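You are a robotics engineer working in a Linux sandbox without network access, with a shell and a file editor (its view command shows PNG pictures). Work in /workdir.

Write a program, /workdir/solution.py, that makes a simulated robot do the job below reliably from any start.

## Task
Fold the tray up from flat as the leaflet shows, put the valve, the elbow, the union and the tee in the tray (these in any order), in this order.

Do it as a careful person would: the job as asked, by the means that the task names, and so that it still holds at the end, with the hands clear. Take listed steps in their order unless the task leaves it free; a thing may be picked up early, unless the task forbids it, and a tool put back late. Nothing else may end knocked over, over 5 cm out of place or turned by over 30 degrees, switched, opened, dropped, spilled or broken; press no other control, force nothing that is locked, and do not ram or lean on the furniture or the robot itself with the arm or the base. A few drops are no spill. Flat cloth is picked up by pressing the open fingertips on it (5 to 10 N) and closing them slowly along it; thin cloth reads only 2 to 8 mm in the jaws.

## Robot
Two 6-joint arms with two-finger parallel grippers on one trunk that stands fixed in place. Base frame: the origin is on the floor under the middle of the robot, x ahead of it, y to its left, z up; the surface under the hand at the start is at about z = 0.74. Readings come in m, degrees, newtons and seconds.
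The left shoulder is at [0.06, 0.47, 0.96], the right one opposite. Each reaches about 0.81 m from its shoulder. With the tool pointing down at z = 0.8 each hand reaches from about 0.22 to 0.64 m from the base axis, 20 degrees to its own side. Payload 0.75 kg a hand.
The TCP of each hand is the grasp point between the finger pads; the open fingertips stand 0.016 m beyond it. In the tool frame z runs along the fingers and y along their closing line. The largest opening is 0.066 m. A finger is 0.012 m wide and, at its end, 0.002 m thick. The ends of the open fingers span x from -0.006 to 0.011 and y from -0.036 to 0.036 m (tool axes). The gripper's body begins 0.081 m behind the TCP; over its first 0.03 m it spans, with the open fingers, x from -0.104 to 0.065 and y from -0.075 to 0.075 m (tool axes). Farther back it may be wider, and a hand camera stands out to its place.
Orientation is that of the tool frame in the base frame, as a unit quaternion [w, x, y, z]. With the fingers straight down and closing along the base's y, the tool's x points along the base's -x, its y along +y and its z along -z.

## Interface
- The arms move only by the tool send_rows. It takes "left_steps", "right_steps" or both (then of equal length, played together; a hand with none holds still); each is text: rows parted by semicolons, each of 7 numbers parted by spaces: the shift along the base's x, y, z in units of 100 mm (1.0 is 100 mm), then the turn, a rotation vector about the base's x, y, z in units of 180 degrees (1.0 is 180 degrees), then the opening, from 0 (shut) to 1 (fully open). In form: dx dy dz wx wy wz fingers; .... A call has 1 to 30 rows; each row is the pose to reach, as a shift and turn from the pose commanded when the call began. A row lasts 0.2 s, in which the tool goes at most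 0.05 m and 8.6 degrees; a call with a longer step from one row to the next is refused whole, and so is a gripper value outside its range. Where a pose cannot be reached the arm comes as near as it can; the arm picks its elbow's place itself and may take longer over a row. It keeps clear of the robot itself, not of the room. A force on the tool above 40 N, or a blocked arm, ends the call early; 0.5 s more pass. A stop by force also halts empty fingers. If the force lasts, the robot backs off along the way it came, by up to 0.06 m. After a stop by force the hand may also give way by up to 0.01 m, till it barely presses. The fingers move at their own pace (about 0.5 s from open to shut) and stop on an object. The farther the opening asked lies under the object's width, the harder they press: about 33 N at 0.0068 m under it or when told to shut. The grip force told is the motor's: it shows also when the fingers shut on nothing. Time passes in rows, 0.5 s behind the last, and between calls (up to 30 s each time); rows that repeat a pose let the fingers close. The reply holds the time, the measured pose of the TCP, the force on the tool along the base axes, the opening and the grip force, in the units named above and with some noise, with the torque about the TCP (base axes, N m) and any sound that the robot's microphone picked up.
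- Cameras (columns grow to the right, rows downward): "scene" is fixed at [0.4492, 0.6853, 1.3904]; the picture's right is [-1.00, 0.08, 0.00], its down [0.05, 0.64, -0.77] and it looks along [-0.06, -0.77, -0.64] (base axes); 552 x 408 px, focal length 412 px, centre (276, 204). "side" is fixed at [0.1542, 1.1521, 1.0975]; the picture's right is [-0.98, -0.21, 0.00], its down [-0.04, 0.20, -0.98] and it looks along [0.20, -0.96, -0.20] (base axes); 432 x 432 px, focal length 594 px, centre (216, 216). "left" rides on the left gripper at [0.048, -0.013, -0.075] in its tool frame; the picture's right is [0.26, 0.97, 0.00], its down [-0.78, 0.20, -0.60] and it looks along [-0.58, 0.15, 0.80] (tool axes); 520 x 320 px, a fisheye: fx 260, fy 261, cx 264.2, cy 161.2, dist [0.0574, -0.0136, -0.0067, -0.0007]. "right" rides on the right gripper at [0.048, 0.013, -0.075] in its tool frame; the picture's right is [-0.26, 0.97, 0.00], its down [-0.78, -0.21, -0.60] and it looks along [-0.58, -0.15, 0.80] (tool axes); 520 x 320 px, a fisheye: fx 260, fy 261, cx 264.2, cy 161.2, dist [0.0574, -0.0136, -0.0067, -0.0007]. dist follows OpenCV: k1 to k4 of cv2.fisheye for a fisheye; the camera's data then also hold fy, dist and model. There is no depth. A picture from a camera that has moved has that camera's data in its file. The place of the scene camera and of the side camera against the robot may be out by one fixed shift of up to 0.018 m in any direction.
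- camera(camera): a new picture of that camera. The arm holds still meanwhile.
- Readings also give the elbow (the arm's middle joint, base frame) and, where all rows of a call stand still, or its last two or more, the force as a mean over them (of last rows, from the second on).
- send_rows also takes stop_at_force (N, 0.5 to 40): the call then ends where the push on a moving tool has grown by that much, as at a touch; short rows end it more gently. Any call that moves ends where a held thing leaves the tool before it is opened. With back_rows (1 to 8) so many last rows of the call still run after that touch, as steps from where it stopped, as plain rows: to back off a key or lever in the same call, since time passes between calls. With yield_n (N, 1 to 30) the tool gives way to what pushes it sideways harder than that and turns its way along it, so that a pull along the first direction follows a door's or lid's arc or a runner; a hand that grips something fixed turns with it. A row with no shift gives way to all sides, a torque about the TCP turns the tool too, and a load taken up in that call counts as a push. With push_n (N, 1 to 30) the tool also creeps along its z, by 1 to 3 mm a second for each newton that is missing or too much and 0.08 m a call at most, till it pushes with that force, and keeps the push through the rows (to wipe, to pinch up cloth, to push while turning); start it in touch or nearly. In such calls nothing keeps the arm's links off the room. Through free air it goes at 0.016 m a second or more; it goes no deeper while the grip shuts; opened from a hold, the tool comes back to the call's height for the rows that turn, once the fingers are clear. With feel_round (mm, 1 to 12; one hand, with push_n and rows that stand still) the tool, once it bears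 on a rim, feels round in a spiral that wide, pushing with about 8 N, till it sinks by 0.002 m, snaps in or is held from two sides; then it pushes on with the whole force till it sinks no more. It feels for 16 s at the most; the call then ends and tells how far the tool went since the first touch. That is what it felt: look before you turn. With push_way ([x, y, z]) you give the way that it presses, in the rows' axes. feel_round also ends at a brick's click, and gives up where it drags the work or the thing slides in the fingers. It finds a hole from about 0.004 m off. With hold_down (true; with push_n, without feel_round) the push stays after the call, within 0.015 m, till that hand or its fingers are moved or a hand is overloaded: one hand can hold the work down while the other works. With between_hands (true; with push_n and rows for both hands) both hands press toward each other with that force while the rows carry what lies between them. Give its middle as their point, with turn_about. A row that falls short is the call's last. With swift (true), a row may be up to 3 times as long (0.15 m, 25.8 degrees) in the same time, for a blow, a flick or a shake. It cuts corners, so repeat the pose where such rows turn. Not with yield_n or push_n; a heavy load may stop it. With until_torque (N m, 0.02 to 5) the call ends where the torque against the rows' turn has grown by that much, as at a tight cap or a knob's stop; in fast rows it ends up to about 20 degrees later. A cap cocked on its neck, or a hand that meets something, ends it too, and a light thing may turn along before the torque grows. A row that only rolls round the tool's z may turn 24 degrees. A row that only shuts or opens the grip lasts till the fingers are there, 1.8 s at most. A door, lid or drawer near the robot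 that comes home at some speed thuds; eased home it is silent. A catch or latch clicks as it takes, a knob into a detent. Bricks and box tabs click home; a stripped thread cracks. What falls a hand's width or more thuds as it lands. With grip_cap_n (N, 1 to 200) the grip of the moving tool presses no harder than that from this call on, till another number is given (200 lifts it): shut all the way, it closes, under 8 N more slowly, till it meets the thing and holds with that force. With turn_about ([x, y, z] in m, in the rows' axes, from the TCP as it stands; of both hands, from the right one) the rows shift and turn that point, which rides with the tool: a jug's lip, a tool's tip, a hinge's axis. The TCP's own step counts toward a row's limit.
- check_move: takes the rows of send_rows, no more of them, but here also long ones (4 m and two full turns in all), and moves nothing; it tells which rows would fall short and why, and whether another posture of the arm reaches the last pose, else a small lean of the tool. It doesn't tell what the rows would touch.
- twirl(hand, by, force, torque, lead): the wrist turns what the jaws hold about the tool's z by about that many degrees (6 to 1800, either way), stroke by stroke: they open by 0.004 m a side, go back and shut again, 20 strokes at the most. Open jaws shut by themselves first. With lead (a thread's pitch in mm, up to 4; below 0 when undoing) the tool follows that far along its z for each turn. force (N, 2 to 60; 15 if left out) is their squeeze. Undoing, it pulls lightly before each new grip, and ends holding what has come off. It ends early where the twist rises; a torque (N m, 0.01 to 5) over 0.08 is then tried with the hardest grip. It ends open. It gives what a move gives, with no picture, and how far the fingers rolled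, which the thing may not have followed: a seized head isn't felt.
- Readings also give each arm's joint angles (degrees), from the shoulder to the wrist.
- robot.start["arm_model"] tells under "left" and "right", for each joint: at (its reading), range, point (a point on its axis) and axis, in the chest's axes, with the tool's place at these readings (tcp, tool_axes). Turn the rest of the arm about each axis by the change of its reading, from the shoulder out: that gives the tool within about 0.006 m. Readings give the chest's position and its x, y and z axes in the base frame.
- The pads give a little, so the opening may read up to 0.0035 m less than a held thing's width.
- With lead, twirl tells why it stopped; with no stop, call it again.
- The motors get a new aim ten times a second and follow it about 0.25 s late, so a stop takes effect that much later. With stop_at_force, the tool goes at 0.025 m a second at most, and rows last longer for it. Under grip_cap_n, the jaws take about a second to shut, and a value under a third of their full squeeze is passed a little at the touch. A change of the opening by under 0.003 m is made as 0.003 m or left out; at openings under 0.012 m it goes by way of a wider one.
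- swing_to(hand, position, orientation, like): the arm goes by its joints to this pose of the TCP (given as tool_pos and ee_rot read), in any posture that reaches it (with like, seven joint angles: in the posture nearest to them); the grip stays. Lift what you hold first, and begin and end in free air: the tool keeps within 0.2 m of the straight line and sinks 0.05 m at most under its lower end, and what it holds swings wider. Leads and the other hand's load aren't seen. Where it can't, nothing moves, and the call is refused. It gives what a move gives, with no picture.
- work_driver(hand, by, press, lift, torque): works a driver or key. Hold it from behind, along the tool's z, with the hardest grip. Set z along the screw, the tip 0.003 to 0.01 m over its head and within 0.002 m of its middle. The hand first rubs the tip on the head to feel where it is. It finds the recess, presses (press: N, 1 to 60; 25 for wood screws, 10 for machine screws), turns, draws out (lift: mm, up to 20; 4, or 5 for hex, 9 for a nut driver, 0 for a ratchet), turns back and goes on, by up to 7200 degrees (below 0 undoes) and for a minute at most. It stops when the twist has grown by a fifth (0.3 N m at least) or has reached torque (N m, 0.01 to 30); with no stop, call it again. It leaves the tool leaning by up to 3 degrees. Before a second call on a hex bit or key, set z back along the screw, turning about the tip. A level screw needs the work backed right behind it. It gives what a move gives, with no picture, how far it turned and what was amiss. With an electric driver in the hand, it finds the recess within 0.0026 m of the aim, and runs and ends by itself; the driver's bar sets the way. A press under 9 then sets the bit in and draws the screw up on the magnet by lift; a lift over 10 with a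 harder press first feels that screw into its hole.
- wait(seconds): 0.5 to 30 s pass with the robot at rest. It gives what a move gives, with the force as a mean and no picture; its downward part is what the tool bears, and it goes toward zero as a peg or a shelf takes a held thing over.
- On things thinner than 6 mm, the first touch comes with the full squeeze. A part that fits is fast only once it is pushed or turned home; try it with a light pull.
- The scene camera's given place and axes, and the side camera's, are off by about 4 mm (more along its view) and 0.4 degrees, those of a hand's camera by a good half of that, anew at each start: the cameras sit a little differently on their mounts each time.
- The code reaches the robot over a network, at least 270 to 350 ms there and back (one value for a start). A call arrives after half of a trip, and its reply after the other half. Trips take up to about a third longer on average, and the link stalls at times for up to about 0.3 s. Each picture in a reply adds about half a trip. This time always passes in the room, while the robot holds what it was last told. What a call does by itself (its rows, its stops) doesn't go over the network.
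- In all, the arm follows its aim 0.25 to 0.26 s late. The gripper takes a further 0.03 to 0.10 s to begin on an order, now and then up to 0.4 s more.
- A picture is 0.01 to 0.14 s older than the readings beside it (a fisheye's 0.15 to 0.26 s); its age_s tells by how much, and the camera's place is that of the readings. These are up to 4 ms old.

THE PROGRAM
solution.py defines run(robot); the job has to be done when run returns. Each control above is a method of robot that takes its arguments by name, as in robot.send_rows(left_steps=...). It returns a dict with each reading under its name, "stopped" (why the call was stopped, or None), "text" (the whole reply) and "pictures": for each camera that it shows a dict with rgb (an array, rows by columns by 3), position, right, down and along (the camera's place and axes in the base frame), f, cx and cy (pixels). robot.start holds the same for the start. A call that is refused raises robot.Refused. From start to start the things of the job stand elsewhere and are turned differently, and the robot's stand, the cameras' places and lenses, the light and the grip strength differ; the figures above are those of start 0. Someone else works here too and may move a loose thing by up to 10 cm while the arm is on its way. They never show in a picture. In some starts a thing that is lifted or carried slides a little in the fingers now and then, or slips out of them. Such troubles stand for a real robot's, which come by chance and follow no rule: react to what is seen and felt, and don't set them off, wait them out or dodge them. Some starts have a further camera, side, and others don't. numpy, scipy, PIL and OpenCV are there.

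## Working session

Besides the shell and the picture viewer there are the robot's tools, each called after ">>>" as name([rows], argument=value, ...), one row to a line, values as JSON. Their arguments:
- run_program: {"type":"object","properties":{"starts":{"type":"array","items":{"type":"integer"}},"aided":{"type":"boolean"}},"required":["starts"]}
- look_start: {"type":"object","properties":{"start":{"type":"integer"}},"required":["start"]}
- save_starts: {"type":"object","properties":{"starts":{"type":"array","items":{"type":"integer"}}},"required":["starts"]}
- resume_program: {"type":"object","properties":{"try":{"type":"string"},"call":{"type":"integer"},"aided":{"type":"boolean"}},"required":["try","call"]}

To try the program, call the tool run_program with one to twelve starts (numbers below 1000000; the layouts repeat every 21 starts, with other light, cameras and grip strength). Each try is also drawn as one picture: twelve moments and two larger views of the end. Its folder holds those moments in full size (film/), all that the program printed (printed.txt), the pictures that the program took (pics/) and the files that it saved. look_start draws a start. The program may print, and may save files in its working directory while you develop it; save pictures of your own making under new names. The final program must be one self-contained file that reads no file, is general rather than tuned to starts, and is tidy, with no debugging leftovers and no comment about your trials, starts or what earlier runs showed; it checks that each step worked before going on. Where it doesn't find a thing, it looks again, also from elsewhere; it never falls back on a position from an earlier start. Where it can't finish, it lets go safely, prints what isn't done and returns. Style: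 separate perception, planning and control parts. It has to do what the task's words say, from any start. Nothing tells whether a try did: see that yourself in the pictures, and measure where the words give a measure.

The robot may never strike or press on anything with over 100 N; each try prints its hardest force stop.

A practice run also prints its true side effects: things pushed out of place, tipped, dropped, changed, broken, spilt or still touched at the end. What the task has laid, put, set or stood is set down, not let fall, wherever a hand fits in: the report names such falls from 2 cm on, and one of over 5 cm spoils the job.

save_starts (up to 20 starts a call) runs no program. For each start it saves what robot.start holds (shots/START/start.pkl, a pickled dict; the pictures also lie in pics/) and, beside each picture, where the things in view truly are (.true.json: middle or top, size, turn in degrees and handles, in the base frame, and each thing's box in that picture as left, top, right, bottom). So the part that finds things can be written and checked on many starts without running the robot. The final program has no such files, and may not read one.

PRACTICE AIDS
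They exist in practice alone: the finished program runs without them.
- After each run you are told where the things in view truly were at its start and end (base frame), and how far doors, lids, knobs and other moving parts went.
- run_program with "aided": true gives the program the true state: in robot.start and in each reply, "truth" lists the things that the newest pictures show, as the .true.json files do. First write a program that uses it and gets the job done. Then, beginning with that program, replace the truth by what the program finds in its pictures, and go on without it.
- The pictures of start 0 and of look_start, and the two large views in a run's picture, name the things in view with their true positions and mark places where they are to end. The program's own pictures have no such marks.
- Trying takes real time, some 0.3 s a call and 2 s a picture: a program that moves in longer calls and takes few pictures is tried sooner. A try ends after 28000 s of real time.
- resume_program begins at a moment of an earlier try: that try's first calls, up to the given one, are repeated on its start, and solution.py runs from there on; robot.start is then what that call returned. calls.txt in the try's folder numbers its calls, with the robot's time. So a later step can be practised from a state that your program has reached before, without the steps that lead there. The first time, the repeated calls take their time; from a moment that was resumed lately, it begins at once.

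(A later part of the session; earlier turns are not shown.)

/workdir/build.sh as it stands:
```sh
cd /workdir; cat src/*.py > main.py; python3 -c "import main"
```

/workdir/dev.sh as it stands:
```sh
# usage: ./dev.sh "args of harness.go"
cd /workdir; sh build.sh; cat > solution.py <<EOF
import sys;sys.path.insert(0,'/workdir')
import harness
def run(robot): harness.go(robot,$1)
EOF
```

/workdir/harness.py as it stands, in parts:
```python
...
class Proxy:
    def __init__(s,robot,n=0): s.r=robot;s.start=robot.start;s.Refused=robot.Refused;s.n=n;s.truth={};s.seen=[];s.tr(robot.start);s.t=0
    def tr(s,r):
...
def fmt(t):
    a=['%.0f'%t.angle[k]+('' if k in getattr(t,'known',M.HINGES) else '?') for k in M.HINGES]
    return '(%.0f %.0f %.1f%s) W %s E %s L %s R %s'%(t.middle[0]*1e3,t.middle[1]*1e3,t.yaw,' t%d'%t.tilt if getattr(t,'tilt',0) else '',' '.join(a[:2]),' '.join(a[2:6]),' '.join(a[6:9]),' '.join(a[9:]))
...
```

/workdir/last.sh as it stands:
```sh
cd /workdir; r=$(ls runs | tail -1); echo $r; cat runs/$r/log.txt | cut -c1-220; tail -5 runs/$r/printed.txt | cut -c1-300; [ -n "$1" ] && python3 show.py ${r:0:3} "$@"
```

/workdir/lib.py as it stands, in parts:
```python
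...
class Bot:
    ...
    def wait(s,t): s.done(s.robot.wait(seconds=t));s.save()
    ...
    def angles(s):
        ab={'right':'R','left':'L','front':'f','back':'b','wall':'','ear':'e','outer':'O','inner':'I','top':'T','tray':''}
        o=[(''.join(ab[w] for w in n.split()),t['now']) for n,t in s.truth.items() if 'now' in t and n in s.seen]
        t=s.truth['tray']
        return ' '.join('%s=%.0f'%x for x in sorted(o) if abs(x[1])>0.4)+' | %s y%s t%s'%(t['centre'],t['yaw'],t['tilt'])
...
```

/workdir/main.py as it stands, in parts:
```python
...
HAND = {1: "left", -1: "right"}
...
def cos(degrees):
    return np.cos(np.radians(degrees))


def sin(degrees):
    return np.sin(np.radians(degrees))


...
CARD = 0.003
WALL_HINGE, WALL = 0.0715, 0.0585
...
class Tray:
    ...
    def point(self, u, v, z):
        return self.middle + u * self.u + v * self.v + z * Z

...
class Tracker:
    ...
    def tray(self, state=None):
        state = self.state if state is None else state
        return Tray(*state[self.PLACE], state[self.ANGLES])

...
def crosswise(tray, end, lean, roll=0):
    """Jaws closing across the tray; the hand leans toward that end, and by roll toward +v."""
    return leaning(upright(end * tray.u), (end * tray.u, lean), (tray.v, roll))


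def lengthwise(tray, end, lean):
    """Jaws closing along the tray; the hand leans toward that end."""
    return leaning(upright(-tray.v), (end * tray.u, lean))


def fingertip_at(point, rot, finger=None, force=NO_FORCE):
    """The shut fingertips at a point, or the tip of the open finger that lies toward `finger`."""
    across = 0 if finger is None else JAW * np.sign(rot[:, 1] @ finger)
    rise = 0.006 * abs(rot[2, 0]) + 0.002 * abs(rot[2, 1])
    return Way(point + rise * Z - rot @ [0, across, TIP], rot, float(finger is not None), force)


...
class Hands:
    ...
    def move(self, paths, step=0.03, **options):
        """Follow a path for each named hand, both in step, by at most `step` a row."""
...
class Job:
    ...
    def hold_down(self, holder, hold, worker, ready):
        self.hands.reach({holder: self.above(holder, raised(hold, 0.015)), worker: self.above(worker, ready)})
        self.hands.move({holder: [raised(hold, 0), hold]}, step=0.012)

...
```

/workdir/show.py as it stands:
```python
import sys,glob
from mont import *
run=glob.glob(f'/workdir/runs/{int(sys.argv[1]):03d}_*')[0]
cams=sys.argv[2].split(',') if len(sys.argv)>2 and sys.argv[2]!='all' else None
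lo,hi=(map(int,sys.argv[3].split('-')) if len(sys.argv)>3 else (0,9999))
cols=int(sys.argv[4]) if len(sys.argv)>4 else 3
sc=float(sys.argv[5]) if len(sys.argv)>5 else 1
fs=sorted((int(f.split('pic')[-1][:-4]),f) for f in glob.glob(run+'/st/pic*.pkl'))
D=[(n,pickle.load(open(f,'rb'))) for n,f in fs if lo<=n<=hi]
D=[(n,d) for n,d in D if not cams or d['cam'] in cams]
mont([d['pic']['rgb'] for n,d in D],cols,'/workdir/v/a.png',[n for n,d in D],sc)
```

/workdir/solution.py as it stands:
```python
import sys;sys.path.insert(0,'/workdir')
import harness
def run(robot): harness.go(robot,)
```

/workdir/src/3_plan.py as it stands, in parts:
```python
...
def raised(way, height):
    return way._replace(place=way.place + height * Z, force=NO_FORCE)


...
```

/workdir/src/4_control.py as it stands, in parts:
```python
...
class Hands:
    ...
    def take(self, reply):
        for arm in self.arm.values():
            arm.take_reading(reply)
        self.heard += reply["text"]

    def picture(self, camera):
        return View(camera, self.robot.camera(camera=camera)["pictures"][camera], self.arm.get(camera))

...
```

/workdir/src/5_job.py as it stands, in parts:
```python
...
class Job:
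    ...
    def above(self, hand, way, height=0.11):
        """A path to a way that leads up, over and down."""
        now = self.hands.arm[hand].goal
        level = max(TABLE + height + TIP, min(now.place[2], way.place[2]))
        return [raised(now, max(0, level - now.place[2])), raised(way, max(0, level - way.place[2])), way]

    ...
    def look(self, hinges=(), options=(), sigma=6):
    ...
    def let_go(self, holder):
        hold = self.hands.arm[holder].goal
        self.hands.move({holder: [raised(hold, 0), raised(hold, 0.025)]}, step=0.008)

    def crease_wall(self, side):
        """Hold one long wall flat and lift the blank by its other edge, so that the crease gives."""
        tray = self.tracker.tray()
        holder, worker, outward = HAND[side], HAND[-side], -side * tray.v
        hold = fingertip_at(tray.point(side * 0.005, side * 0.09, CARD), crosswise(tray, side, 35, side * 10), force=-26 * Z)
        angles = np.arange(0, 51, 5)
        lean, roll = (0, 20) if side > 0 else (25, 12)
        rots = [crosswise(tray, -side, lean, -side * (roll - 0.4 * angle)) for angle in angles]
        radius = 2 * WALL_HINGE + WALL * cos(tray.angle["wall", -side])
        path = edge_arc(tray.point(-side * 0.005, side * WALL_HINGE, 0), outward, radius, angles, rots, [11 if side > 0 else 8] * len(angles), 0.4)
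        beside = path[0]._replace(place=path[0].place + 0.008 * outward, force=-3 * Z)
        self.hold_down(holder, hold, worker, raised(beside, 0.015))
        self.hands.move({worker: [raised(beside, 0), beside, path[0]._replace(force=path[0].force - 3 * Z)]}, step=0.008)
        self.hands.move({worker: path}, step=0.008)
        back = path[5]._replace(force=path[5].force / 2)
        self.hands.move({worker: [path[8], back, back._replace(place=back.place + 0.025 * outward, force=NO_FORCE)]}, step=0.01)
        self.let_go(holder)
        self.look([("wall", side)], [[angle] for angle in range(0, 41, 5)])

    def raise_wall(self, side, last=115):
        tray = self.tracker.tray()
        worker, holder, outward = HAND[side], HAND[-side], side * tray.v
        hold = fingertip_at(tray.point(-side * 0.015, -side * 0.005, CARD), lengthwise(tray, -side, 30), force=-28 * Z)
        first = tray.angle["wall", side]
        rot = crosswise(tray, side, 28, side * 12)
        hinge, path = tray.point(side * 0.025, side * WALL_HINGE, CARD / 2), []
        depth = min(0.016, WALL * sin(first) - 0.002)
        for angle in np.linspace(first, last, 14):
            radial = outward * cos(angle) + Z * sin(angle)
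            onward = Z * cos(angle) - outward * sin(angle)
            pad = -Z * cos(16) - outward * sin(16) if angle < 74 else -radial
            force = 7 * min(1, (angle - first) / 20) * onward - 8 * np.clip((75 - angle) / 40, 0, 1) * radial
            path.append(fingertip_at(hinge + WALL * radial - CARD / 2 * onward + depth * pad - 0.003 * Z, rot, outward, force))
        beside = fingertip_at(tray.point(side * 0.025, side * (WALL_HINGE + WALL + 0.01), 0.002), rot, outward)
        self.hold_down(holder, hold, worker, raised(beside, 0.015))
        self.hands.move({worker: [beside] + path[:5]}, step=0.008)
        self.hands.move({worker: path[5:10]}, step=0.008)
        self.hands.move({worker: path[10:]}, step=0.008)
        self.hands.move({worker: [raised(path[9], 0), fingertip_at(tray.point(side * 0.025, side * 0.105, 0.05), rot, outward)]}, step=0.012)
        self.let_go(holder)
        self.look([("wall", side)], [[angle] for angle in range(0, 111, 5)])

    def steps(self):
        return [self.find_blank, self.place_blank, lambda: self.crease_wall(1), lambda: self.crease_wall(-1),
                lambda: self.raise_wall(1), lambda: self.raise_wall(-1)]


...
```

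>>> run_program(starts=[0], aided=true)

```text
start 0: the program ran to its end; ended at 6 s after 3 calls; force stops 0; side effects: none; picture: runs/025_start0/film.png
truly, at the start (base frame, m): tray middle [0.347, -0.01, 0.741], turned 78.0 degrees; valve middle [0.398, 0.339, 0.763], turned 95.0 degrees; tray inside top [0.344, -0.009, 0.743], turned 78.0 degrees; elbow middle [0.296, -0.331, 0.752], turned -92.0 degrees; union middle [0.54, 0.269, 0.761], turned 174.0 degrees; tee middle [0.375, -0.342, 0.752], turned 66.0 degrees; tray right outer wall middle [0.375, 0.125, 0.741], turned to 0.0 degrees (shut 90.0, open 0.0); tray right wall top middle [0.382, 0.156, 0.741], turned to 0.0 degrees (shut 90.0, open 0.0); tray right back ear middle [0.278, 0.144, 0.741], turned to 0.0 degrees (shut 90.0, open 0.0); tray right inner wall middle [0.388, 0.188, 0.741], turned to 0.0 degrees (shut 90.0, open 0.0); tray back wall middle [0.249, 0.01, 0.741], turned to -0.0 degrees (shut 90.0, open 0.0); tray right front ear middle [0.472, 0.104, 0.741], turned to 0.0 degrees (shut 90.0, open 0.0); tray front wall middle [0.446, -0.03, 0.741], turned to 0.0 degrees (shut 90.0, open 0.0); tray left outer wall middle [0.32, -0.145, 0.741], turned to 0.0 degrees (shut 90.0, open 0.0); tray left wall top middle [0.313, -0.176, 0.741], turned to 0.0 degrees (shut 90.0, open 0.0); tray left inner wall middle [0.307, -0.208, 0.741], turned to 0.0 degrees (shut 90.0, open 0.0)
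truly, at the end (base frame, m): tray middle [0.347, -0.01, 0.741], turned 78.0 degrees; valve middle [0.398, 0.339, 0.763], turned 95.0 degrees; tray inside top [0.344, -0.009, 0.743], turned 78.0 degrees; elbow middle [0.296, -0.331, 0.752], turned -92.0 degrees; union middle [0.54, 0.269, 0.761], turned 174.0 degrees; tee middle [0.375, -0.342, 0.752], turned 66.0 degrees; tray right inner wall middle [0.388, 0.188, 0.741], turned to 0.0 degrees (shut 90.0, open 0.0); tray left front ear middle [0.417, -0.164, 0.741], turned to 0.0 degrees (shut 90.0, open 0.0); tray right wall top middle [0.382, 0.156, 0.741], turned to 0.0 degrees (shut 90.0, open 0.0); tray left inner wall middle [0.307, -0.208, 0.741], turned to 0.0 degrees (shut 90.0, open 0.0); tray left wall top middle [0.313, -0.176, 0.741], turned to 0.0 degrees (shut 90.0, open 0.0); tray right outer wall middle [0.375, 0.125, 0.741], turned to 0.0 degrees (shut 90.0, open 0.0); tray left outer wall middle [0.32, -0.145, 0.741], turned to 0.0 degrees (shut 90.0, open 0.0); tray right front ear middle [0.472, 0.104, 0.741], turned to 0.0 degrees (shut 90.0, open 0.0); tray right back ear middle [0.278, 0.144, 0.741], turned to 0.0 degrees (shut 90.0, open 0.0); tray front wall middle [0.446, -0.03, 0.741], turned to 0.0 degrees (shut 90.0, open 0.0)
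truly, parts that move: tray right outer wall turns from 90 (shut) to 0 (open) degrees: 0 at the start, 0 to 0 on the way, 0 at the end; tray right wall top turns from 90 (shut) to 0 (open) degrees: 0 at the start, 0 to 0 on the way, 0 at the end; tray right back ear turns from 90 (shut) to 0 (open) degrees: 0 at the start, 0 to 0 on the way, 0 at the end; tray right inner wall turns from 90 (shut) to 0 (open) degrees: 0 at the start, 0 to 0 on the way, 0 at the end; tray back wall turns from 90 (shut) to 0 (open) degrees: -0 at the start, -0 to -0 on the way, -0 at the end; tray right front ear turns from 90 (shut) to 0 (open) degrees: 0 at the start, 0 to 0 on the way, 0 at the end; tray front wall turns from 90 (shut) to 0 (open) degrees: 0 at the start, 0 to 0 on the way, 0 at the end; tray left outer wall turns from 90 (shut) to 0 (open) degrees: 0 at the start, 0 to 0 on the way, 0 at the end
```

```bash
cd /workdir && ./last.sh
```

```text
025_start0
== step 0 at call 0 t=0
Traceback (most recent call last):
  File "/workdir/harness.py", line 76, in go
    step()
    ~~~~^^
  File "/workdir/main.py", line 702, in find_blank
    self.hands.move({hand: [raised(lookout(Tray(0.40, end * 0.05, 0), end), 0.08)] for hand, end in SIDE.items()})
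    ~~~~~~~~~~~~~~~^^^^^^^^^^^^^^^^^^^^^^^^^^^^^^^^^^^^^^^^^^^^^^^^^^^^^^^^^^^^^^^^^^^^^^^^^^^^^^^^^^^^^^^^^^^^^^^
  File "/workdir/harness.py", line 60, in move2
    t=P.tray();print(o,fmt(t) if t else '')
  File "/workdir/harness.py", line 27, in tray
    ref=getattr(s,'yaw',0);y=(yaw-90-ref+90)%180-90+ref;e=1 if abs((t['yaw']-90-y+180)%360-180)<90 else -1
                              ~~~~~~^~~~
TypeError: unsupported operand type(s) for -: 'float' and 'function'
```

```bash
cd /workdir && sed -i "s/s.truth={};s.seen=\[\];s.tr(robot.start);s.t=0/s.truth={};s.seen=[];s.yaw=0;s.t=0;s.tr(robot.start)/" harness.py && cat runs/025_start0/calls.txt | cut -c1-200 && sh dev.sh ""
```

```text
1 0.9 s swing_to
2 1.9 s swing_to
3 5.7 s send_rows
```

>>> run_program(starts=[0], aided=true)

```text
start 0: the program ran to its end; ended at 148 s after 63 calls; force stops 0; side effects: none; picture: runs/026_start0/film.png
truly, at the start (base frame, m): tray middle [0.347, -0.01, 0.741], turned 78.0 degrees; valve middle [0.398, 0.339, 0.763], turned 95.0 degrees; tray inside top [0.344, -0.009, 0.743], turned 78.0 degrees; elbow middle [0.296, -0.331, 0.752], turned -92.0 degrees; union middle [0.54, 0.269, 0.761], turned 174.0 degrees; tee middle [0.375, -0.342, 0.752], turned 66.0 degrees; tray right outer wall middle [0.375, 0.125, 0.741], turned to 0.0 degrees (shut 90.0, open 0.0); tray right wall top middle [0.382, 0.156, 0.741], turned to 0.0 degrees (shut 90.0, open 0.0); tray right back ear middle [0.278, 0.144, 0.741], turned to 0.0 degrees (shut 90.0, open 0.0); tray right inner wall middle [0.388, 0.188, 0.741], turned to 0.0 degrees (shut 90.0, open 0.0); tray back wall middle [0.249, 0.01, 0.741], turned to -0.0 degrees (shut 90.0, open 0.0); tray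 right front ear middle [0.472, 0.104, 0.741], turned to 0.0 degrees (shut 90.0, open 0.0); tray front wall middle [0.446, -0.03, 0.741], turned to 0.0 degrees (shut 90.0, open 0.0); tray left outer wall middle [0.32, -0.145, 0.741], turned to 0.0 degrees (shut 90.0, open 0.0); tray left wall top middle [0.313, -0.176, 0.741], turned to 0.0 degrees (shut 90.0, open 0.0); tray left inner wall middle [0.307, -0.208, 0.741], turned to 0.0 degrees (shut 90.0, open 0.0)
truly, at the end (base frame, m): tray middle [0.416, 0.006, 0.741], turned 102.0 degrees; valve middle [0.398, 0.339, 0.763], turned 95.0 degrees; tray inside top [0.412, 0.005, 0.743], turned 102.0 degrees; elbow middle [0.296, -0.331, 0.752], turned -92.0 degrees; union middle [0.54, 0.269, 0.761], turned 174.0 degrees; tee middle [0.375, -0.342, 0.752], turned 66.0 degrees; tray right front ear middle [0.468, 0.157, 0.767], turned to -0.1 degrees (shut 90.0, open 0.0); tray left front ear middle [0.525, -0.111, 0.767], turned to -0.2 degrees (shut 90.0, open 0.0); tray left back ear middle [0.361, -0.146, 0.766], turned to 0.3 degrees (shut 90.0, open 0.0); tray right wall top middle [0.38, 0.172, 0.742], turned to 0.1 degrees (shut 90.0, open 0.0); tray right back ear middle [0.304, 0.123, 0.766], turned to 0.0 degrees (shut 90.0, open 0.0); tray left wall top middle [0.451, -0.16, 0.742], turned to 0.1 degrees (shut 90.0, open 0.0); tray right inner wall middle [0.374, 0.203, 0.742], turned to -0.0 degrees (shut 90.0, open 0.0); tray left outer wall middle [0.444, -0.129, 0.742], turned to 0.2 degrees (shut 90.0, open 0.0); tray right outer wall middle [0.387, 0.14, 0.742], turned to 0.1 degrees (shut 90.0, open 0.0); tray left inner wall middle [0.458, -0.191, 0.742], turned to -0.0 degrees (shut 90.0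, open 0.0)
truly, parts that move: tray right outer wall turns from 90 (shut) to 0 (open) degrees: 0 at the start, 0 to 4.7 on the way, 0.1 at the end; tray right wall top turns from 90 (shut) to 0 (open) degrees: 0 at the start, 0 to 0.2 on the way, 0.1 at the end; tray right back ear turns from 90 (shut) to 0 (open) degrees: 0 at the start, 0 to 0 on the way, 0 at the end; tray right inner wall turns from 90 (shut) to 0 (open) degrees: 0 at the start, 0 to 0 on the way, -0 at the end; tray back wall turns from 90 (shut) to 0 (open) degrees: -0 at the start, -0 to 121.5 on the way, 61.7 at the end; tray right front ear turns from 90 (shut) to 0 (open) degrees: 0 at the start, -0.1 to 0.3 on the way, -0.1 at the end; tray front wall turns from 90 (shut) to 0 (open) degrees: 0 at the start, 0 to 133.6 on the way, 67.7 at the end; tray left outer wall turns from 90 (shut) to 0 (open) degrees: 0 at the start, 0 to 5.4 on the way, 0.2 at the end
```

```bash
cd /workdir && ./last.sh
```

```text
026_start0
== step 0 at call 0 t=0.0
[3] l e=[ 0 -1  0]/0.2 r e=[ 1  1 -2]/0.4 (347 -10 -11.5) W 0 -0? E 0 0 0 0? L 0 0 0 R 0 0 0
[6] FIT True 305 324 (348 -10 -11.9) W 0 -0 E -0 0 0 0 L -0 -0 -0 R -0 -0 -0 
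      true (347 -10 -11.5) W 0 -0? E 0 0 0 0? L 0 0 0 R 0 0 0
found True
== step 1 at call 6 t=5.6
[7] l e=[ 2 -3 -1]/0.4 r e=[-2 -1 -2]/0.5 (347 -10 -12.0) W 0? -0? E 0 0 0 0 L 0 0 0 R 0 0 0
[8] l e=[-2  2  1]/0.3 (347 -10 -12.0) W 0? -0? E 0 0 0 0 L 0 0 0 R 0 0 0
[9] r e=[1 0 1]/0.4 (347 -10 -12.0) W 0? -0? E 0 0 0 0 L 0 0 0 R 0 0 0
[10] l e=[ 1 -2 -2]/0.5 (347 -10 -12.0) W 0? -0? E 0 0 0 0 L 0 0 0 R 0 0 0
[11] l e=[ 3  4 -1]/0.3 r e=[1 0 0]/0.4 (406 0 8.0) W 0? -0? E 0 0 0 0 L -0 0 -0 R 0 0 0
[12] l e=[-1 -1  3]/0.9 r e=[3 0 1]/1.3 (406 0 8.0) W 0? -0? E 0 0 0 0 L -0 0 -0 R 0 0 0
[14] FIT True 217 212 (408 1 7.6) W -0 0 E 0 0 0 0 L 0 0 0 R -0 -0 -0 
      true (406 0 8.0) W 0? -0? E 0 0 0 0 L -0 0 -0 R 0 0 0
[15] l e=[ 2 -3 -2]/0.4 r e=[-1  0  0]/0.4 (406 0 8.0) W 0? -0? E 0 0 0 0 L -0 0 -0 R 0 0 0
[16] l e=[ 0  0 -1]/0.2 (406 0 8.0) W 0? -0? E 0 0 0 0 L -0 0 -0 R 0 0 0
[17] l e=[-2  2  1]/0.5 r e=[1 2 2]/0.6 (413 5 12.0) W 0? -0? E 0 0 0 0 L 0 0 -0 R -0 0 0
[18] l e=[-2  3  3]/0.5 r e=[2 1 3]/1.2 (413 5 12.0) W 0? -0? E 0 0 0 0 L 0 0 -0 R -0 0 0
[20] FIT True 214 214 (415 5 12.1) W -0 0 E 1 0 0 0 L 0 0 0 R 0 0 0 
      true (413 5 12.0) W 0? -0? E 0 0 0 0 L 0 0 -0 R -0 0 0
== step 2 at call 20 t=35.1
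[21] l e=[-2  2  3]/0.4 r e=[ 1 -2  0]/0.8 (413 5 12.1) W 0 0 E 0 0 0 0 L 0 0 -0? R -0 0 0?
[22] l e=[ 0  0 -1]/0.3 (413 5 12.1) W 0 0 E 0 0 0 0 L 0 0 -0? R -0 0 0?
[23] l e=[0 2 4]/0.9 F=[ 2  0 39] (413 4 12.1) W 0 0 E 0 0 0 0 L 0 0 -0? R 0 0 0?
[24] r e=[2 2 4]/0.6 F=[ -3 -11   8] (413 4 12.1) W 0 0 E 0 0 0 0 L 0 0 -0? R 0 0 0?
[26] r e=[ 1 -4 -1]/1.9 F=[ -6 -14   8] (436 9 12.0 t46) W 46 7 E 0 0 0 0 L 4 0 -0? R 4 0 0?
[27] r e=[1 0 0]/0.7 (417 5 12.0 t15) W 15 1 E 0 0 0 0 L 3 0 -0? R 3 0 0?
[28] l e=[ 3 -1 -4]/0.6 (415 4 12.1) W 15 1 E 0 0 0 0 L 1 0 -0 R 1 0? 0?
[29] l e=[ 3  1 -1]/0.6 r e=[ 3 -1  2]/1.4 (415 4 12.0) W 15? 1? E 0 0 0 0 L 1 0 -0 R 1 0 -0
[31] FIT True 217 215 (415 4 12.2) W 4 1 E 1 0 1 -0 L -0 -0 -0 R -1 -0 -0 
      true (415 4 12.0) W 15? 1? E 0 0 0 0 L 1 0 -0 R 1 0 -0
[31] FIT True 216 213 (415 4 12.2) W 12 1 E 1 0 1 -0 L -0 0 0 R -0 0 0 
      true (415 4 12.0) W 15? 1? E 0 0 0 0 L 1 0 -0 R 1 0 -0
== step 3 at call 31 t=63.8
[32] r e=[0 1 2]/0.4 l e=[2 0 0]/0.3 (415 4 12.1) W 15 1 E 0 0 0 0 L 1 0 -0? R 1 0 -0?
[33] r e=[1 2 5]/0.8 F=[-4 -1 33] (415 5 12.1) W 15 -0 E 0 0 0 0 L 1 0 -0? R 1 0 -0?
[34] l e=[0 1 4]/0.5 F=[2 7 7] (415 5 12.1) W 15 -0 E 0 0 0 0 L 1 0 -0? R 1 0 -0?
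[36] l e=[ -2 -14 -12]/2.1 F=[-4  5  1] (396 1 12.0 t43) W 41 43 E 0 0 0 0 L 5 0 -0? R 5 0 -0?
[37] l e=[2 1 0]/0.5 (412 4 12.0 t15) W 21 15 E 0 0 0 0 L 3 0 -0? R 3 0 -0?
[38] r e=[0 1 1]/0.3 (415 6 12.1) W 21 15 E 0 0 0 0 L 1 0 -0? R 1 0 -0?
[39] l e=[ 1  2 -1]/0.4 r e=[ 1 -1  3]/1.2 (415 6 12.0) W 21? 15? E 0 0 0 0 L 1 0 -0 R 1 0 -0
[41] FIT True 203 209 (415 5 11.7) W 14 3 E 1 1 1 0 L -0 -0 -0 R -1 -0 -0 
      true (415 6 12.0) W 21? 15? E 0 0 0 0 L 1 0 -0 R 1 0 -0
[41] FIT True 210 211 (416 5 11.7) W 15 12 E 1 1 1 0 L -0 0 0 R -0 0 0 
      true (415 6 12.0) W 21? 15? E 0 0 0 0 L 1 0 -0 R 1 0 -0
== step 4 at call 41 t=91.0
[42] r e=[0 0 1]/0.6 l e=[ 1  0 -2]/0.2 (415 6 12.1) W 21 15 E 0 0? 0 0 L 1 0 -0? R 1 0 -0
[43] r e=[0 0 2]/1.1 F=[-1  1 36] (415 6 12.1) W 21 15 E 0 0? 0 0 L 1 0 -0? R 1 0 -0
[44] l e=[ 0 -4 -3]/0.5 F=[-3 10 -1] (415 6 12.1) W 49 15 E 0 0? 0 0 L 1 0 -0? R 1 0 -0
[45] l e=[ 0 -5 -6]/0.7 F=[-5  9 -4] (415 6 12.1) W 95 15 E 0 0? 0 0 L 1 0 -0? R 1 0 -0
[46] l e=[ 1 -6 -5]/0.9 F=[-3  7  0] (415 6 12.1) W 134 15 E -0 0 -0 0 L 0 0 -0? R 0 0 -0?
[47] l e=[2 1 0]/0.1 (415 6 12.1) W 68 15 E -0 0? -0 0 L 0 0 -0? R 0 0 -0
[48] r e=[1 0 1]/0.8 (415 6 12.1) W 68 15 E -0 0? -0 0 L 0 0 -0? R 0 0 -0
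[49] l e=[ 3  1 -1]/0.5 r e=[4 1 0]/1.2 (415 6 12.0) W 68? 15? E -0 0 -0 0 L 0 0 -0 R 0 0 -0
[51] FIT False 114 198 (416 5 11.7) W 15 12 E 1 1 1 0 L -0 0 0 R -0 0 0 
      true (415 6 12.0) W 68? 15? E -0 0 -0 0 L 0 0 -0 R 0 0 -0
[51] FIT True 216 213 (417 6 11.8) W 69 13 E -0 1 -0 1 L -0 0 0 R -0 0 0 
      true (415 6 12.0) W 68? 15? E -0 0 -0 0 L 0 0 -0 R 0 0 -0
== step 5 at call 51 t=117.0
[52] l e=[ 3  0 -1]/0.2 r e=[-2  2 -1]/0.4 (415 6 12.1) W 68 15 E -0 0 -0 0 L 0 0 -0? R 0 0 -0?
[53] r e=[0 0 0]/0.4 (415 6 12.1) W 68 15 E -0 0 -0 0 L 0 0 -0 R 0 0? -0?
[54] l e=[0 0 0]/0.5 (415 6 12.1) W 68 15 E -0 0 -0 0 L 0 0 -0? R 0 0 -0?
[55] l e=[0 1 1]/0.1 F=[-1  3 38] (415 6 12.1) W 68 15 E -0 0 -0 0 L 0 0 -0? R 0 0 -0?
[56] r e=[2 5 7]/1.1 F=[ 0 -7 -2] (415 6 12.1) W 68 51 E -0 0 -0 0 L 0 0 -0? R 0 0 -0?
[57] r e=[0 1 3]/0.6 F=[-2 -8 -2] (415 6 12.1) W 68 86 E -0 0 -0 0 L 0 0 -0? R 0 0 -0?
[58] r e=[0 1 1]/0.6 F=[-1 -7  2] (415 6 12.1) W 68 122 E -0 0 -0 0 L 0 0 -0? R 0 0 -0?
[59] r e=[2 1 2]/0.5 (415 6 12.1) W 68 62 E -0 0 -0 0 L 0 0 -0? R 0 0 -0?
[60] l e=[ 1 -2 -4]/0.6 (416 6 12.1) W 68 62 E -0 0 -0 0 L 0 0 -0? R 0 0 -0?
[61] l e=[1 1 1]/0.7 r e=[ 3 -2  3]/1.0 (416 6 12.0) W 68? 62? E -0 0 -0 0 L 0 0 -0 R 0 0 -0
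[63] FIT True 174 206 (417 6 11.9) W 69 13 E -1 1 -0 1 L 0 0 0 R -0 0 0 
      true (416 6 12.0) W 68? 62? E -0 0 -0 0 L 0 0 -0 R 0 0 -0
[63] FIT True 234 227 (417 5 11.9) W 69 63 E -1 -0 -0 -0 L 0 0 0 R -0 0 1 
      true (416 6 12.0) W 68? 62? E -0 0 -0 0 L 0 0 -0 R 0 0 -0
== step 6 at call 63 t=146.4
```

```bash
cd /workdir
cat > exp.py <<'EOF'
from main import *
def f(job,P):
    H=job.hands;tray=job.tracker.tray();side=1
    worker, holder, outward = HAND[side], HAND[-side], side * tray.v
    hold = fingertip_at(tray.point(-side * 0.02, -side * 0.02, CARD), lengthwise(tray, -side, 30), force=-20 * Z)
    rot = crosswise(tray, side, 28, side * 12)
    hinge=tray.point(side * 0.025, side * WALL_HINGE, CARD / 2)
    def w(angle,F=4):
        radial = outward * cos(angle) + Z * sin(angle);onward = Z * cos(angle) - outward * sin(angle)
        return fingertip_at(hinge+0.042*radial-0.003*onward,rot,outward,F*onward)
    job.hold_down(holder,hold,worker,w(50,0))
    for last,wait in((120,0),(120,10),(140,0),(140,10),(155,0),(170,0),(170,10)):
        print('-- to',last,'wait',wait)
        H.move({worker:[w(a) for a in np.linspace(70,last,6)]},step=0.012)
        if wait: P.wait(seconds=wait);print(P.last['left_wrist_force'])
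        H.move({worker:[w(a,0) for a in np.linspace(last-10,50,6)]},step=0.015)
        if last==120 and wait: 
            P.wait(seconds=15);import harness;print(harness.fmt(P.tray()))
EOF
sh dev.sh "resume='026',first=6,extra=__import__('exp').f"
```

```text
(no output)
```

>>> resume_program(try="026_start0", call=63, aided=true)

```text
start 0: the program ran to its end; ended at 242 s after 21 calls; force stops 0; side effects: van tray is still touched; picture: runs/027_start0/film.png
truly, at the start (base frame, m): tray middle [0.347, -0.01, 0.741], turned 78.0 degrees; valve middle [0.398, 0.339, 0.763], turned 95.0 degrees; tray inside top [0.344, -0.009, 0.743], turned 78.0 degrees; elbow middle [0.296, -0.331, 0.752], turned -92.0 degrees; union middle [0.54, 0.269, 0.761], turned 174.0 degrees; tee middle [0.375, -0.342, 0.752], turned 66.0 degrees; tray right outer wall middle [0.375, 0.125, 0.741], turned to 0.0 degrees (shut 90.0, open 0.0); tray right wall top middle [0.382, 0.156, 0.741], turned to 0.0 degrees (shut 90.0, open 0.0); tray right back ear middle [0.278, 0.144, 0.741], turned to 0.0 degrees (shut 90.0, open 0.0); tray right inner wall middle [0.388, 0.188, 0.741], turned to 0.0 degrees (shut 90.0, open 0.0); tray back wall middle [0.249, 0.01, 0.741], turned to -0.0 degrees (shut 90.0, open 0.0); tray right front ear middle [0.472, 0.104, 0.741], turned to 0.0 degrees (shut 90.0, open 0.0); tray front wall middle [0.446, -0.03, 0.741], turned to 0.0 degrees (shut 90.0, open 0.0); tray left outer wall middle [0.32, -0.145, 0.741], turned to 0.0 degrees (shut 90.0, open 0.0); tray left wall top middle [0.313, -0.176, 0.741], turned to 0.0 degrees (shut 90.0, open 0.0); tray left inner wall middle [0.307, -0.208, 0.741], turned to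 0.0 degrees (shut 90.0, open 0.0)
truly, at the end (base frame, m): tray middle [0.415, 0.007, 0.741], turned 102.0 degrees; valve middle [0.398, 0.339, 0.763], turned 95.0 degrees; tray inside top [0.411, 0.006, 0.743], turned 102.0 degrees; elbow middle [0.296, -0.331, 0.752], turned -92.0 degrees; union middle [0.54, 0.269, 0.761], turned 174.0 degrees; tee middle [0.375, -0.342, 0.752], turned 66.0 degrees; tray front wall middle [0.487, 0.022, 0.771], turned to 86.4 degrees (shut 90.0, open 0.0); tray back wall middle [0.332, -0.011, 0.767], turned to 61.6 degrees (shut 90.0, open 0.0); tray right front ear middle [0.464, 0.157, 0.769], turned to -10.9 degrees (shut 90.0, open 0.0); tray left outer wall middle [0.444, -0.128, 0.742], turned to 0.1 degrees (shut 90.0, open 0.0); tray left back ear middle [0.361, -0.145, 0.766], turned to 0.3 degrees (shut 90.0, open 0.0); tray right outer wall middle [0.387, 0.141, 0.742], turned to 0.1 degrees (shut 90.0, open 0.0); tray left wall top middle [0.451, -0.159, 0.742], turned to 0.1 degrees (shut 90.0, open 0.0); tray left front ear middle [0.521, -0.11, 0.769], turned to -10.9 degrees (shut 90.0, open 0.0); tray right wall top middle [0.38, 0.173, 0.742], turned to 0.1 degrees (shut 90.0, open 0.0); tray right back ear middle [0.304, 0.123, 0.766], turned to 0.0 degrees (shut 90.0, open 0.0)
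truly, parts that move: tray right outer wall turns from 90 (shut) to 0 (open) degrees: 0 at the start, 0 to 4.7 on the way, 0.1 at the end; tray right wall top turns from 90 (shut) to 0 (open) degrees: 0 at the start, 0 to 0.2 on the way, 0.1 at the end; tray right back ear turns from 90 (shut) to 0 (open) degrees: 0 at the start, 0 to 0 on the way, 0 at the end; tray right inner wall turns from 90 (shut) to 0 (open) degrees: 0 at the start, 0 to 0 on the way, -0 at the end; tray back wall turns from 90 (shut) to 0 (open) degrees: -0 at the start, -0 to 121.5 on the way, 61.6 at the end; tray right front ear turns from 90 (shut) to 0 (open) degrees: 0 at the start, -25.4 to 0.3 on the way, -10.9 at the end; tray front wall turns from 90 (shut) to 0 (open) degrees: 0 at the start, 0 to 145.5 on the way, 86.4 at the end; tray left outer wall turns from 90 (shut) to 0 (open) degrees: 0 at the start, 0 to 5.4 on the way, 0.1 at the end
```

```bash
cd /workdir && ./last.sh
```

```text
027_start0
== step 6 at call 63 t=147.2
[64] r e=[4 0 2]/0.9 l e=[ 0  1 -1]/0.6 (416 6 12.1) W 68 62 E -0 0 -0 0 L 0 0 -0? R 0 0 -0?
[65] r e=[ 0 -1 -1]/0.3 (416 6 12.1) W 68 62 E -0 0 -0 0 L 0 0 -0? R 0 0 -0?
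[66] r e=[ 1 -2  3]/0.5 F=[-2  1 30] (416 6 12.1) W 68 62 E -0 0 -0 0 L 0 0 -0? R 0 0 -0?
-- to 120 wait 0
[67] l e=[ 2  2 -3]/0.6 F=[-4  7  0] (416 7 12.1) W 124 62 E -0 0 -0 0 L 0 0 -0? R 0 0 -0?
[68] l e=[1 0 0]/0.5 (416 7 12.1) W 68 62 E -0 0 -0 0 L 0 0 -0? R 0 0 -0?
-- to 120 wait 10
[69] l e=[ 1  1 -3]/0.6 F=[-4  7  0] (416 7 12.1) W 125 62 E -0 0 -0 0 L 0 0 -0? R 0 0 -0?
[5.7, -0.2, -0.7]
[71] l e=[1 0 1]/0.5 (416 7 12.1) W 71 62 E -0 0 -0 0 L 0 0 -0? R 0 0 -0?
(416 7 12.1) W 71 62 E -0 0 -0 0 L 0 0 -0? R 0 0 -0?
-- to 140 wait 0
[73] l e=[2 8 1]/0.9 F=[-5  8  2] (416 7 12.1) W 134 62 E -0 0 -0 0 L 0 0 -0? R 0 0 -0?
[74] l e=[1 1 1]/0.4 (416 7 12.1) W 74 62 E -1 0 -1 0 L 0 0 -0? R 0 0 -0?
-- to 140 wait 10
[75] l e=[1 7 1]/0.9 F=[-5  7  1] (416 7 12.1) W 135 62 E -1 0 -1 0 L 0 0 -0? R 0 0 -0?
[7.6, -1.8, 1.4]
[77] l e=[1 1 1]/0.3 (415 7 12.1) W 80 62 E -1 0 -1 0 L 0 0 -0? R 0 0 -0?
-- to 155 wait 0
[78] l e=[ 0 12  7]/1.6 F=[ 0  4 13] (415 7 12.1) W 140 62 E -8 0 -8 0 L 0 0 -0? R 0 0 -0?
[79] l e=[1 1 0]/0.3 (415 7 12.1) W 81 62 E -1 0 -1 0 L 0 0 -0? R 0 0 -0?
-- to 170 wait 0
[80] l e=[ 0 18 14]/2.6 F=[ 1  5 16] (415 7 12.1) W 140 62 E -11 0 -11 0 L 0 0 -0? R 0 0 -0?
[81] l e=[1 1 0]/0.7 (415 7 12.1) W 82 62 E -2 0 -2 0 L 0 0 -0? R 0 0 -0?
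-- to 170 wait 10
[82] l e=[-1 18 13]/2.5 F=[ 2  4 17] (415 7 12.1) W 141 62 E -12 0 -12 0 L 0 0 -0? R 0 0 -0?
[4.2, 0.5, 15.6]
[84] l e=[0 0 0]/0.3 (415 7 12.1) W 86 62 E -11 0 -11 0 L 0 0 -0? R 0 0 -0?
```

```bash
cd /workdir
python3 - <<'EOF'
import re
p='/workdir/src/5_job.py';s=open(p).read()
a=s.index('    def raise_wall');b=s.index('    def steps')
s=s[:a]+'''    def raise_wall(self, side, last=131):
        tray = self.tracker.tray()
        worker, holder, outward = HAND[side], HAND[-side], side * tray.v
        hold = fingertip_at(tray.point(-side * 0.015, -side * 0.005, CARD), lengthwise(tray, -side, 30), force=-21 * Z)
        first = tray.angle["wall", side]
        rot = crosswise(tray, side, 28, side * 12)
        hinge, path = tray.point(side * 0.025, side * WALL_HINGE, CARD / 2), []
        depth = min(0.016, WALL * sin(first) - 0.002)
        for angle in np.linspace(first, last, 14):
            radial = outward * cos(angle) + Z * sin(angle)
            onward = Z * cos(angle) - outward * sin(angle)
            pad = -Z * cos(16) - outward * sin(16) if angle < 74 else -radial
            force = 5 * min(1, (angle - first) / 20) * onward - 7 * np.clip((75 - angle) / 40, 0, 1) * radial
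            path.append(fingertip_at(hinge + WALL * radial - CARD * onward + depth * pad - 0.003 * Z * (angle < 74), rot, outward, force))
        beside = fingertip_at(tray.point(side * 0.025, side * (WALL_HINGE + WALL + 0.01), 0.002), rot, outward)
        self.hold_down(holder, hold, worker, raised(beside, 0.015))
        self.hands.move({worker: [beside] + path[:5]}, step=0.008)
        self.hands.move({worker: path[5:]}, step=0.012)
        self.hands.wait(15)
        self.hands.move({worker: [raised(path[9], 0), fingertip_at(tray.point(side * 0.025, side * 0.105, 0.05), rot, outward)]}, step=0.012)
        self.let_go(holder)
        self.look([("wall", side)], [[angle] for angle in range(0, 111, 5)])

    def fold_ears(self, end, last=130):
        tray = self.tracker.tray()
        worker, holder = HAND[end], HAND[-end]
        hold = fingertip_at(tray.point(-end * 0.02, 0, CARD), lengthwise(tray, -end, 25), force=-12 * Z)
        paths = [ear_arc(tray, end, side, np.linspace(tray.angle["ear", end, side] - 20, last, 12)) for side in (1, -1)]
        self.hold_down(holder, hold, worker, paths[0][0])
        for path in paths:
            if path is not paths[0]:
                self.hands.reach({worker: self.above(worker, path[0], 0.08)})
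            self.hands.move({worker: path[:6]}, step=0.015)
            self.hands.move({worker: path[6:]}, step=0.015)
            self.hands.wait(5)
            self.hands.move({worker: [raised(way, 0) for way in path[-2:5:-1]]}, step=0.015)
        self.let_go(holder)
        self.look([("ear", end, 1), ("ear", end, -1)], [[a, b] for a in range(0, 121, 15) for b in range(0, 121, 15)], 8)

'''+s[b:]
s=s.replace("lambda: self.raise_wall(-1)]","lambda: self.raise_wall(-1), lambda: self.fold_ears(1), lambda: self.fold_ears(-1)]").replace("force=-26 * Z","force=-21 * Z")
open(p,'w').write(s)
p='/workdir/src/3_plan.py';s=open(p).read()
s+='''

def shut_reach(rot, direction, depth):
    """How far the shut fingers stand out along a direction, from their tip up to `depth` above it."""
    reach = 0
    for x, flare in ((0.006, 0.43), (-0.006, -0.34)):
        for y in (1, -1):
            corner, edge = rot @ [x, 0.002 * y, 0], rot @ [flare, 0.4 * y, -1]
            reach = max(reach, corner @ direction, (corner + edge * (depth - corner[2]) / edge[2]) @ direction)
    return reach


def ear_arc(tray, end, side, angles, radius=0.044, depth=0.018):
    """The shut fingers push an ear round its hinge."""
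    wall, rot, path = tray.angle["wall", side], lengthwise(tray, end, 20), []
    along = side * tray.v * cos(wall) + Z * sin(wall)
    inward = Z * cos(wall) - side * tray.v * sin(wall)
    hinge = tray.point(end * EAR_HINGE, side * WALL_HINGE, CARD / 2) + 0.053 * along
    for angle in angles:
        radial = end * tray.u * cos(angle) + inward * sin(angle)
        onward = inward * cos(angle) - end * tray.u * sin(angle)
        tip = hinge + radius * radial - depth * Z - (shut_reach(rot, onward, depth) + CARD / 2) * onward
        path.append(fingertip_at(tip, rot, force=2 * onward * (angle > angles[0] + 20)))
    return path
'''
open(p,'w').write(s)
p='/workdir/src/4_control.py';s=open(p).read()
s=s.replace('''    def picture(self, camera):''','''    def wait(self, seconds):
        self.take(self.robot.wait(seconds=seconds))

    def picture(self, camera):''')
open(p,'w').write(s)
EOF
sh dev.sh "resume='026',first=4"
```

```text
(no output)
```

>>> resume_program(try="026_start0", call=41, aided=true)

```text
start 0: the program ran to its end; ended at 262 s after 57 calls; force stops 0; side effects: none; picture: runs/028_start0/film.png
truly, at the start (base frame, m): tray middle [0.347, -0.01, 0.741], turned 78.0 degrees; valve middle [0.398, 0.339, 0.763], turned 95.0 degrees; tray inside top [0.344, -0.009, 0.743], turned 78.0 degrees; elbow middle [0.296, -0.331, 0.752], turned -92.0 degrees; union middle [0.54, 0.269, 0.761], turned 174.0 degrees; tee middle [0.375, -0.342, 0.752], turned 66.0 degrees; tray right outer wall middle [0.375, 0.125, 0.741], turned to 0.0 degrees (shut 90.0, open 0.0); tray right wall top middle [0.382, 0.156, 0.741], turned to 0.0 degrees (shut 90.0, open 0.0); tray right back ear middle [0.278, 0.144, 0.741], turned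 to 0.0 degrees (shut 90.0, open 0.0); tray right inner wall middle [0.388, 0.188, 0.741], turned to 0.0 degrees (shut 90.0, open 0.0); tray back wall middle [0.249, 0.01, 0.741], turned to -0.0 degrees (shut 90.0, open 0.0); tray right front ear middle [0.472, 0.104, 0.741], turned to 0.0 degrees (shut 90.0, open 0.0); tray front wall middle [0.446, -0.03, 0.741], turned to 0.0 degrees (shut 90.0, open 0.0); tray left outer wall middle [0.32, -0.145, 0.741], turned to 0.0 degrees (shut 90.0, open 0.0); tray left wall top middle [0.313, -0.176, 0.741], turned to 0.0 degrees (shut 90.0, open 0.0); tray left inner wall middle [0.307, -0.208, 0.741], turned to 0.0 degrees (shut 90.0, open 0.0)
truly, at the end (base frame, m): tray middle [0.414, 0.006, 0.741], turned 103.0 degrees; valve middle [0.398, 0.339, 0.763], turned 95.0 degrees; tray inside top [0.41, 0.005, 0.743], turned 103.0 degrees; elbow middle [0.296, -0.331, 0.752], turned -92.0 degrees; union middle [0.54, 0.269, 0.761], turned 174.0 degrees; tee middle [0.375, -0.342, 0.752], turned 66.0 degrees; tray left front ear middle [0.485, -0.091, 0.775], turned to 78.2 degrees (shut 90.0, open 0.0); tray left back ear middle [0.393, -0.111, 0.776], turned to 81.1 degrees (shut 90.0, open 0.0); tray right front ear middle [0.434, 0.125, 0.775], turned to 79.7 degrees (shut 90.0, open 0.0); tray right back ear middle [0.342, 0.103, 0.776], turned to 79.9 degrees (shut 90.0, open 0.0); tray left wall top middle [0.453, -0.159, 0.742], turned to 0.1 degrees (shut 90.0, open 0.0); tray right wall top middle [0.375, 0.172, 0.742], turned to 0.1 degrees (shut 90.0, open 0.0); tray left outer wall middle [0.446, -0.127, 0.742], turned to 0.0 degrees (shut 90.0, open 0.0); tray left inner wall middle [0.461, -0.19, 0.742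], turned to -0.0 degrees (shut 90.0, open 0.0); tray right inner wall middle [0.367, 0.203, 0.742], turned to -0.0 degrees (shut 90.0, open 0.0); tray right outer wall middle [0.382, 0.14, 0.742], turned to 0.0 degrees (shut 90.0, open 0.0)
truly, parts that move: tray right outer wall turns from 90 (shut) to 0 (open) degrees: 0 at the start, 0 to 4.7 on the way, 0 at the end; tray right wall top turns from 90 (shut) to 0 (open) degrees: 0 at the start, 0 to 0.2 on the way, 0.1 at the end; tray right back ear turns from 90 (shut) to 0 (open) degrees: 0 at the start, -2 to 140.8 on the way, 79.9 at the end; tray right inner wall turns from 90 (shut) to 0 (open) degrees: 0 at the start, 0 to 0 on the way, -0 at the end; tray back wall turns from 90 (shut) to 0 (open) degrees: -0 at the start, -0 to 135.4 on the way, 76.2 at the end; tray right front ear turns from 90 (shut) to 0 (open) degrees: 0 at the start, 0 to 137.7 on the way, 79.7 at the end; tray front wall turns from 90 (shut) to 0 (open) degrees: 0 at the start, 0 to 132.5 on the way, 77.7 at the end; tray left outer wall turns from 90 (shut) to 0 (open) degrees: 0 at the start, 0 to 5.4 on the way, 0 at the end
```

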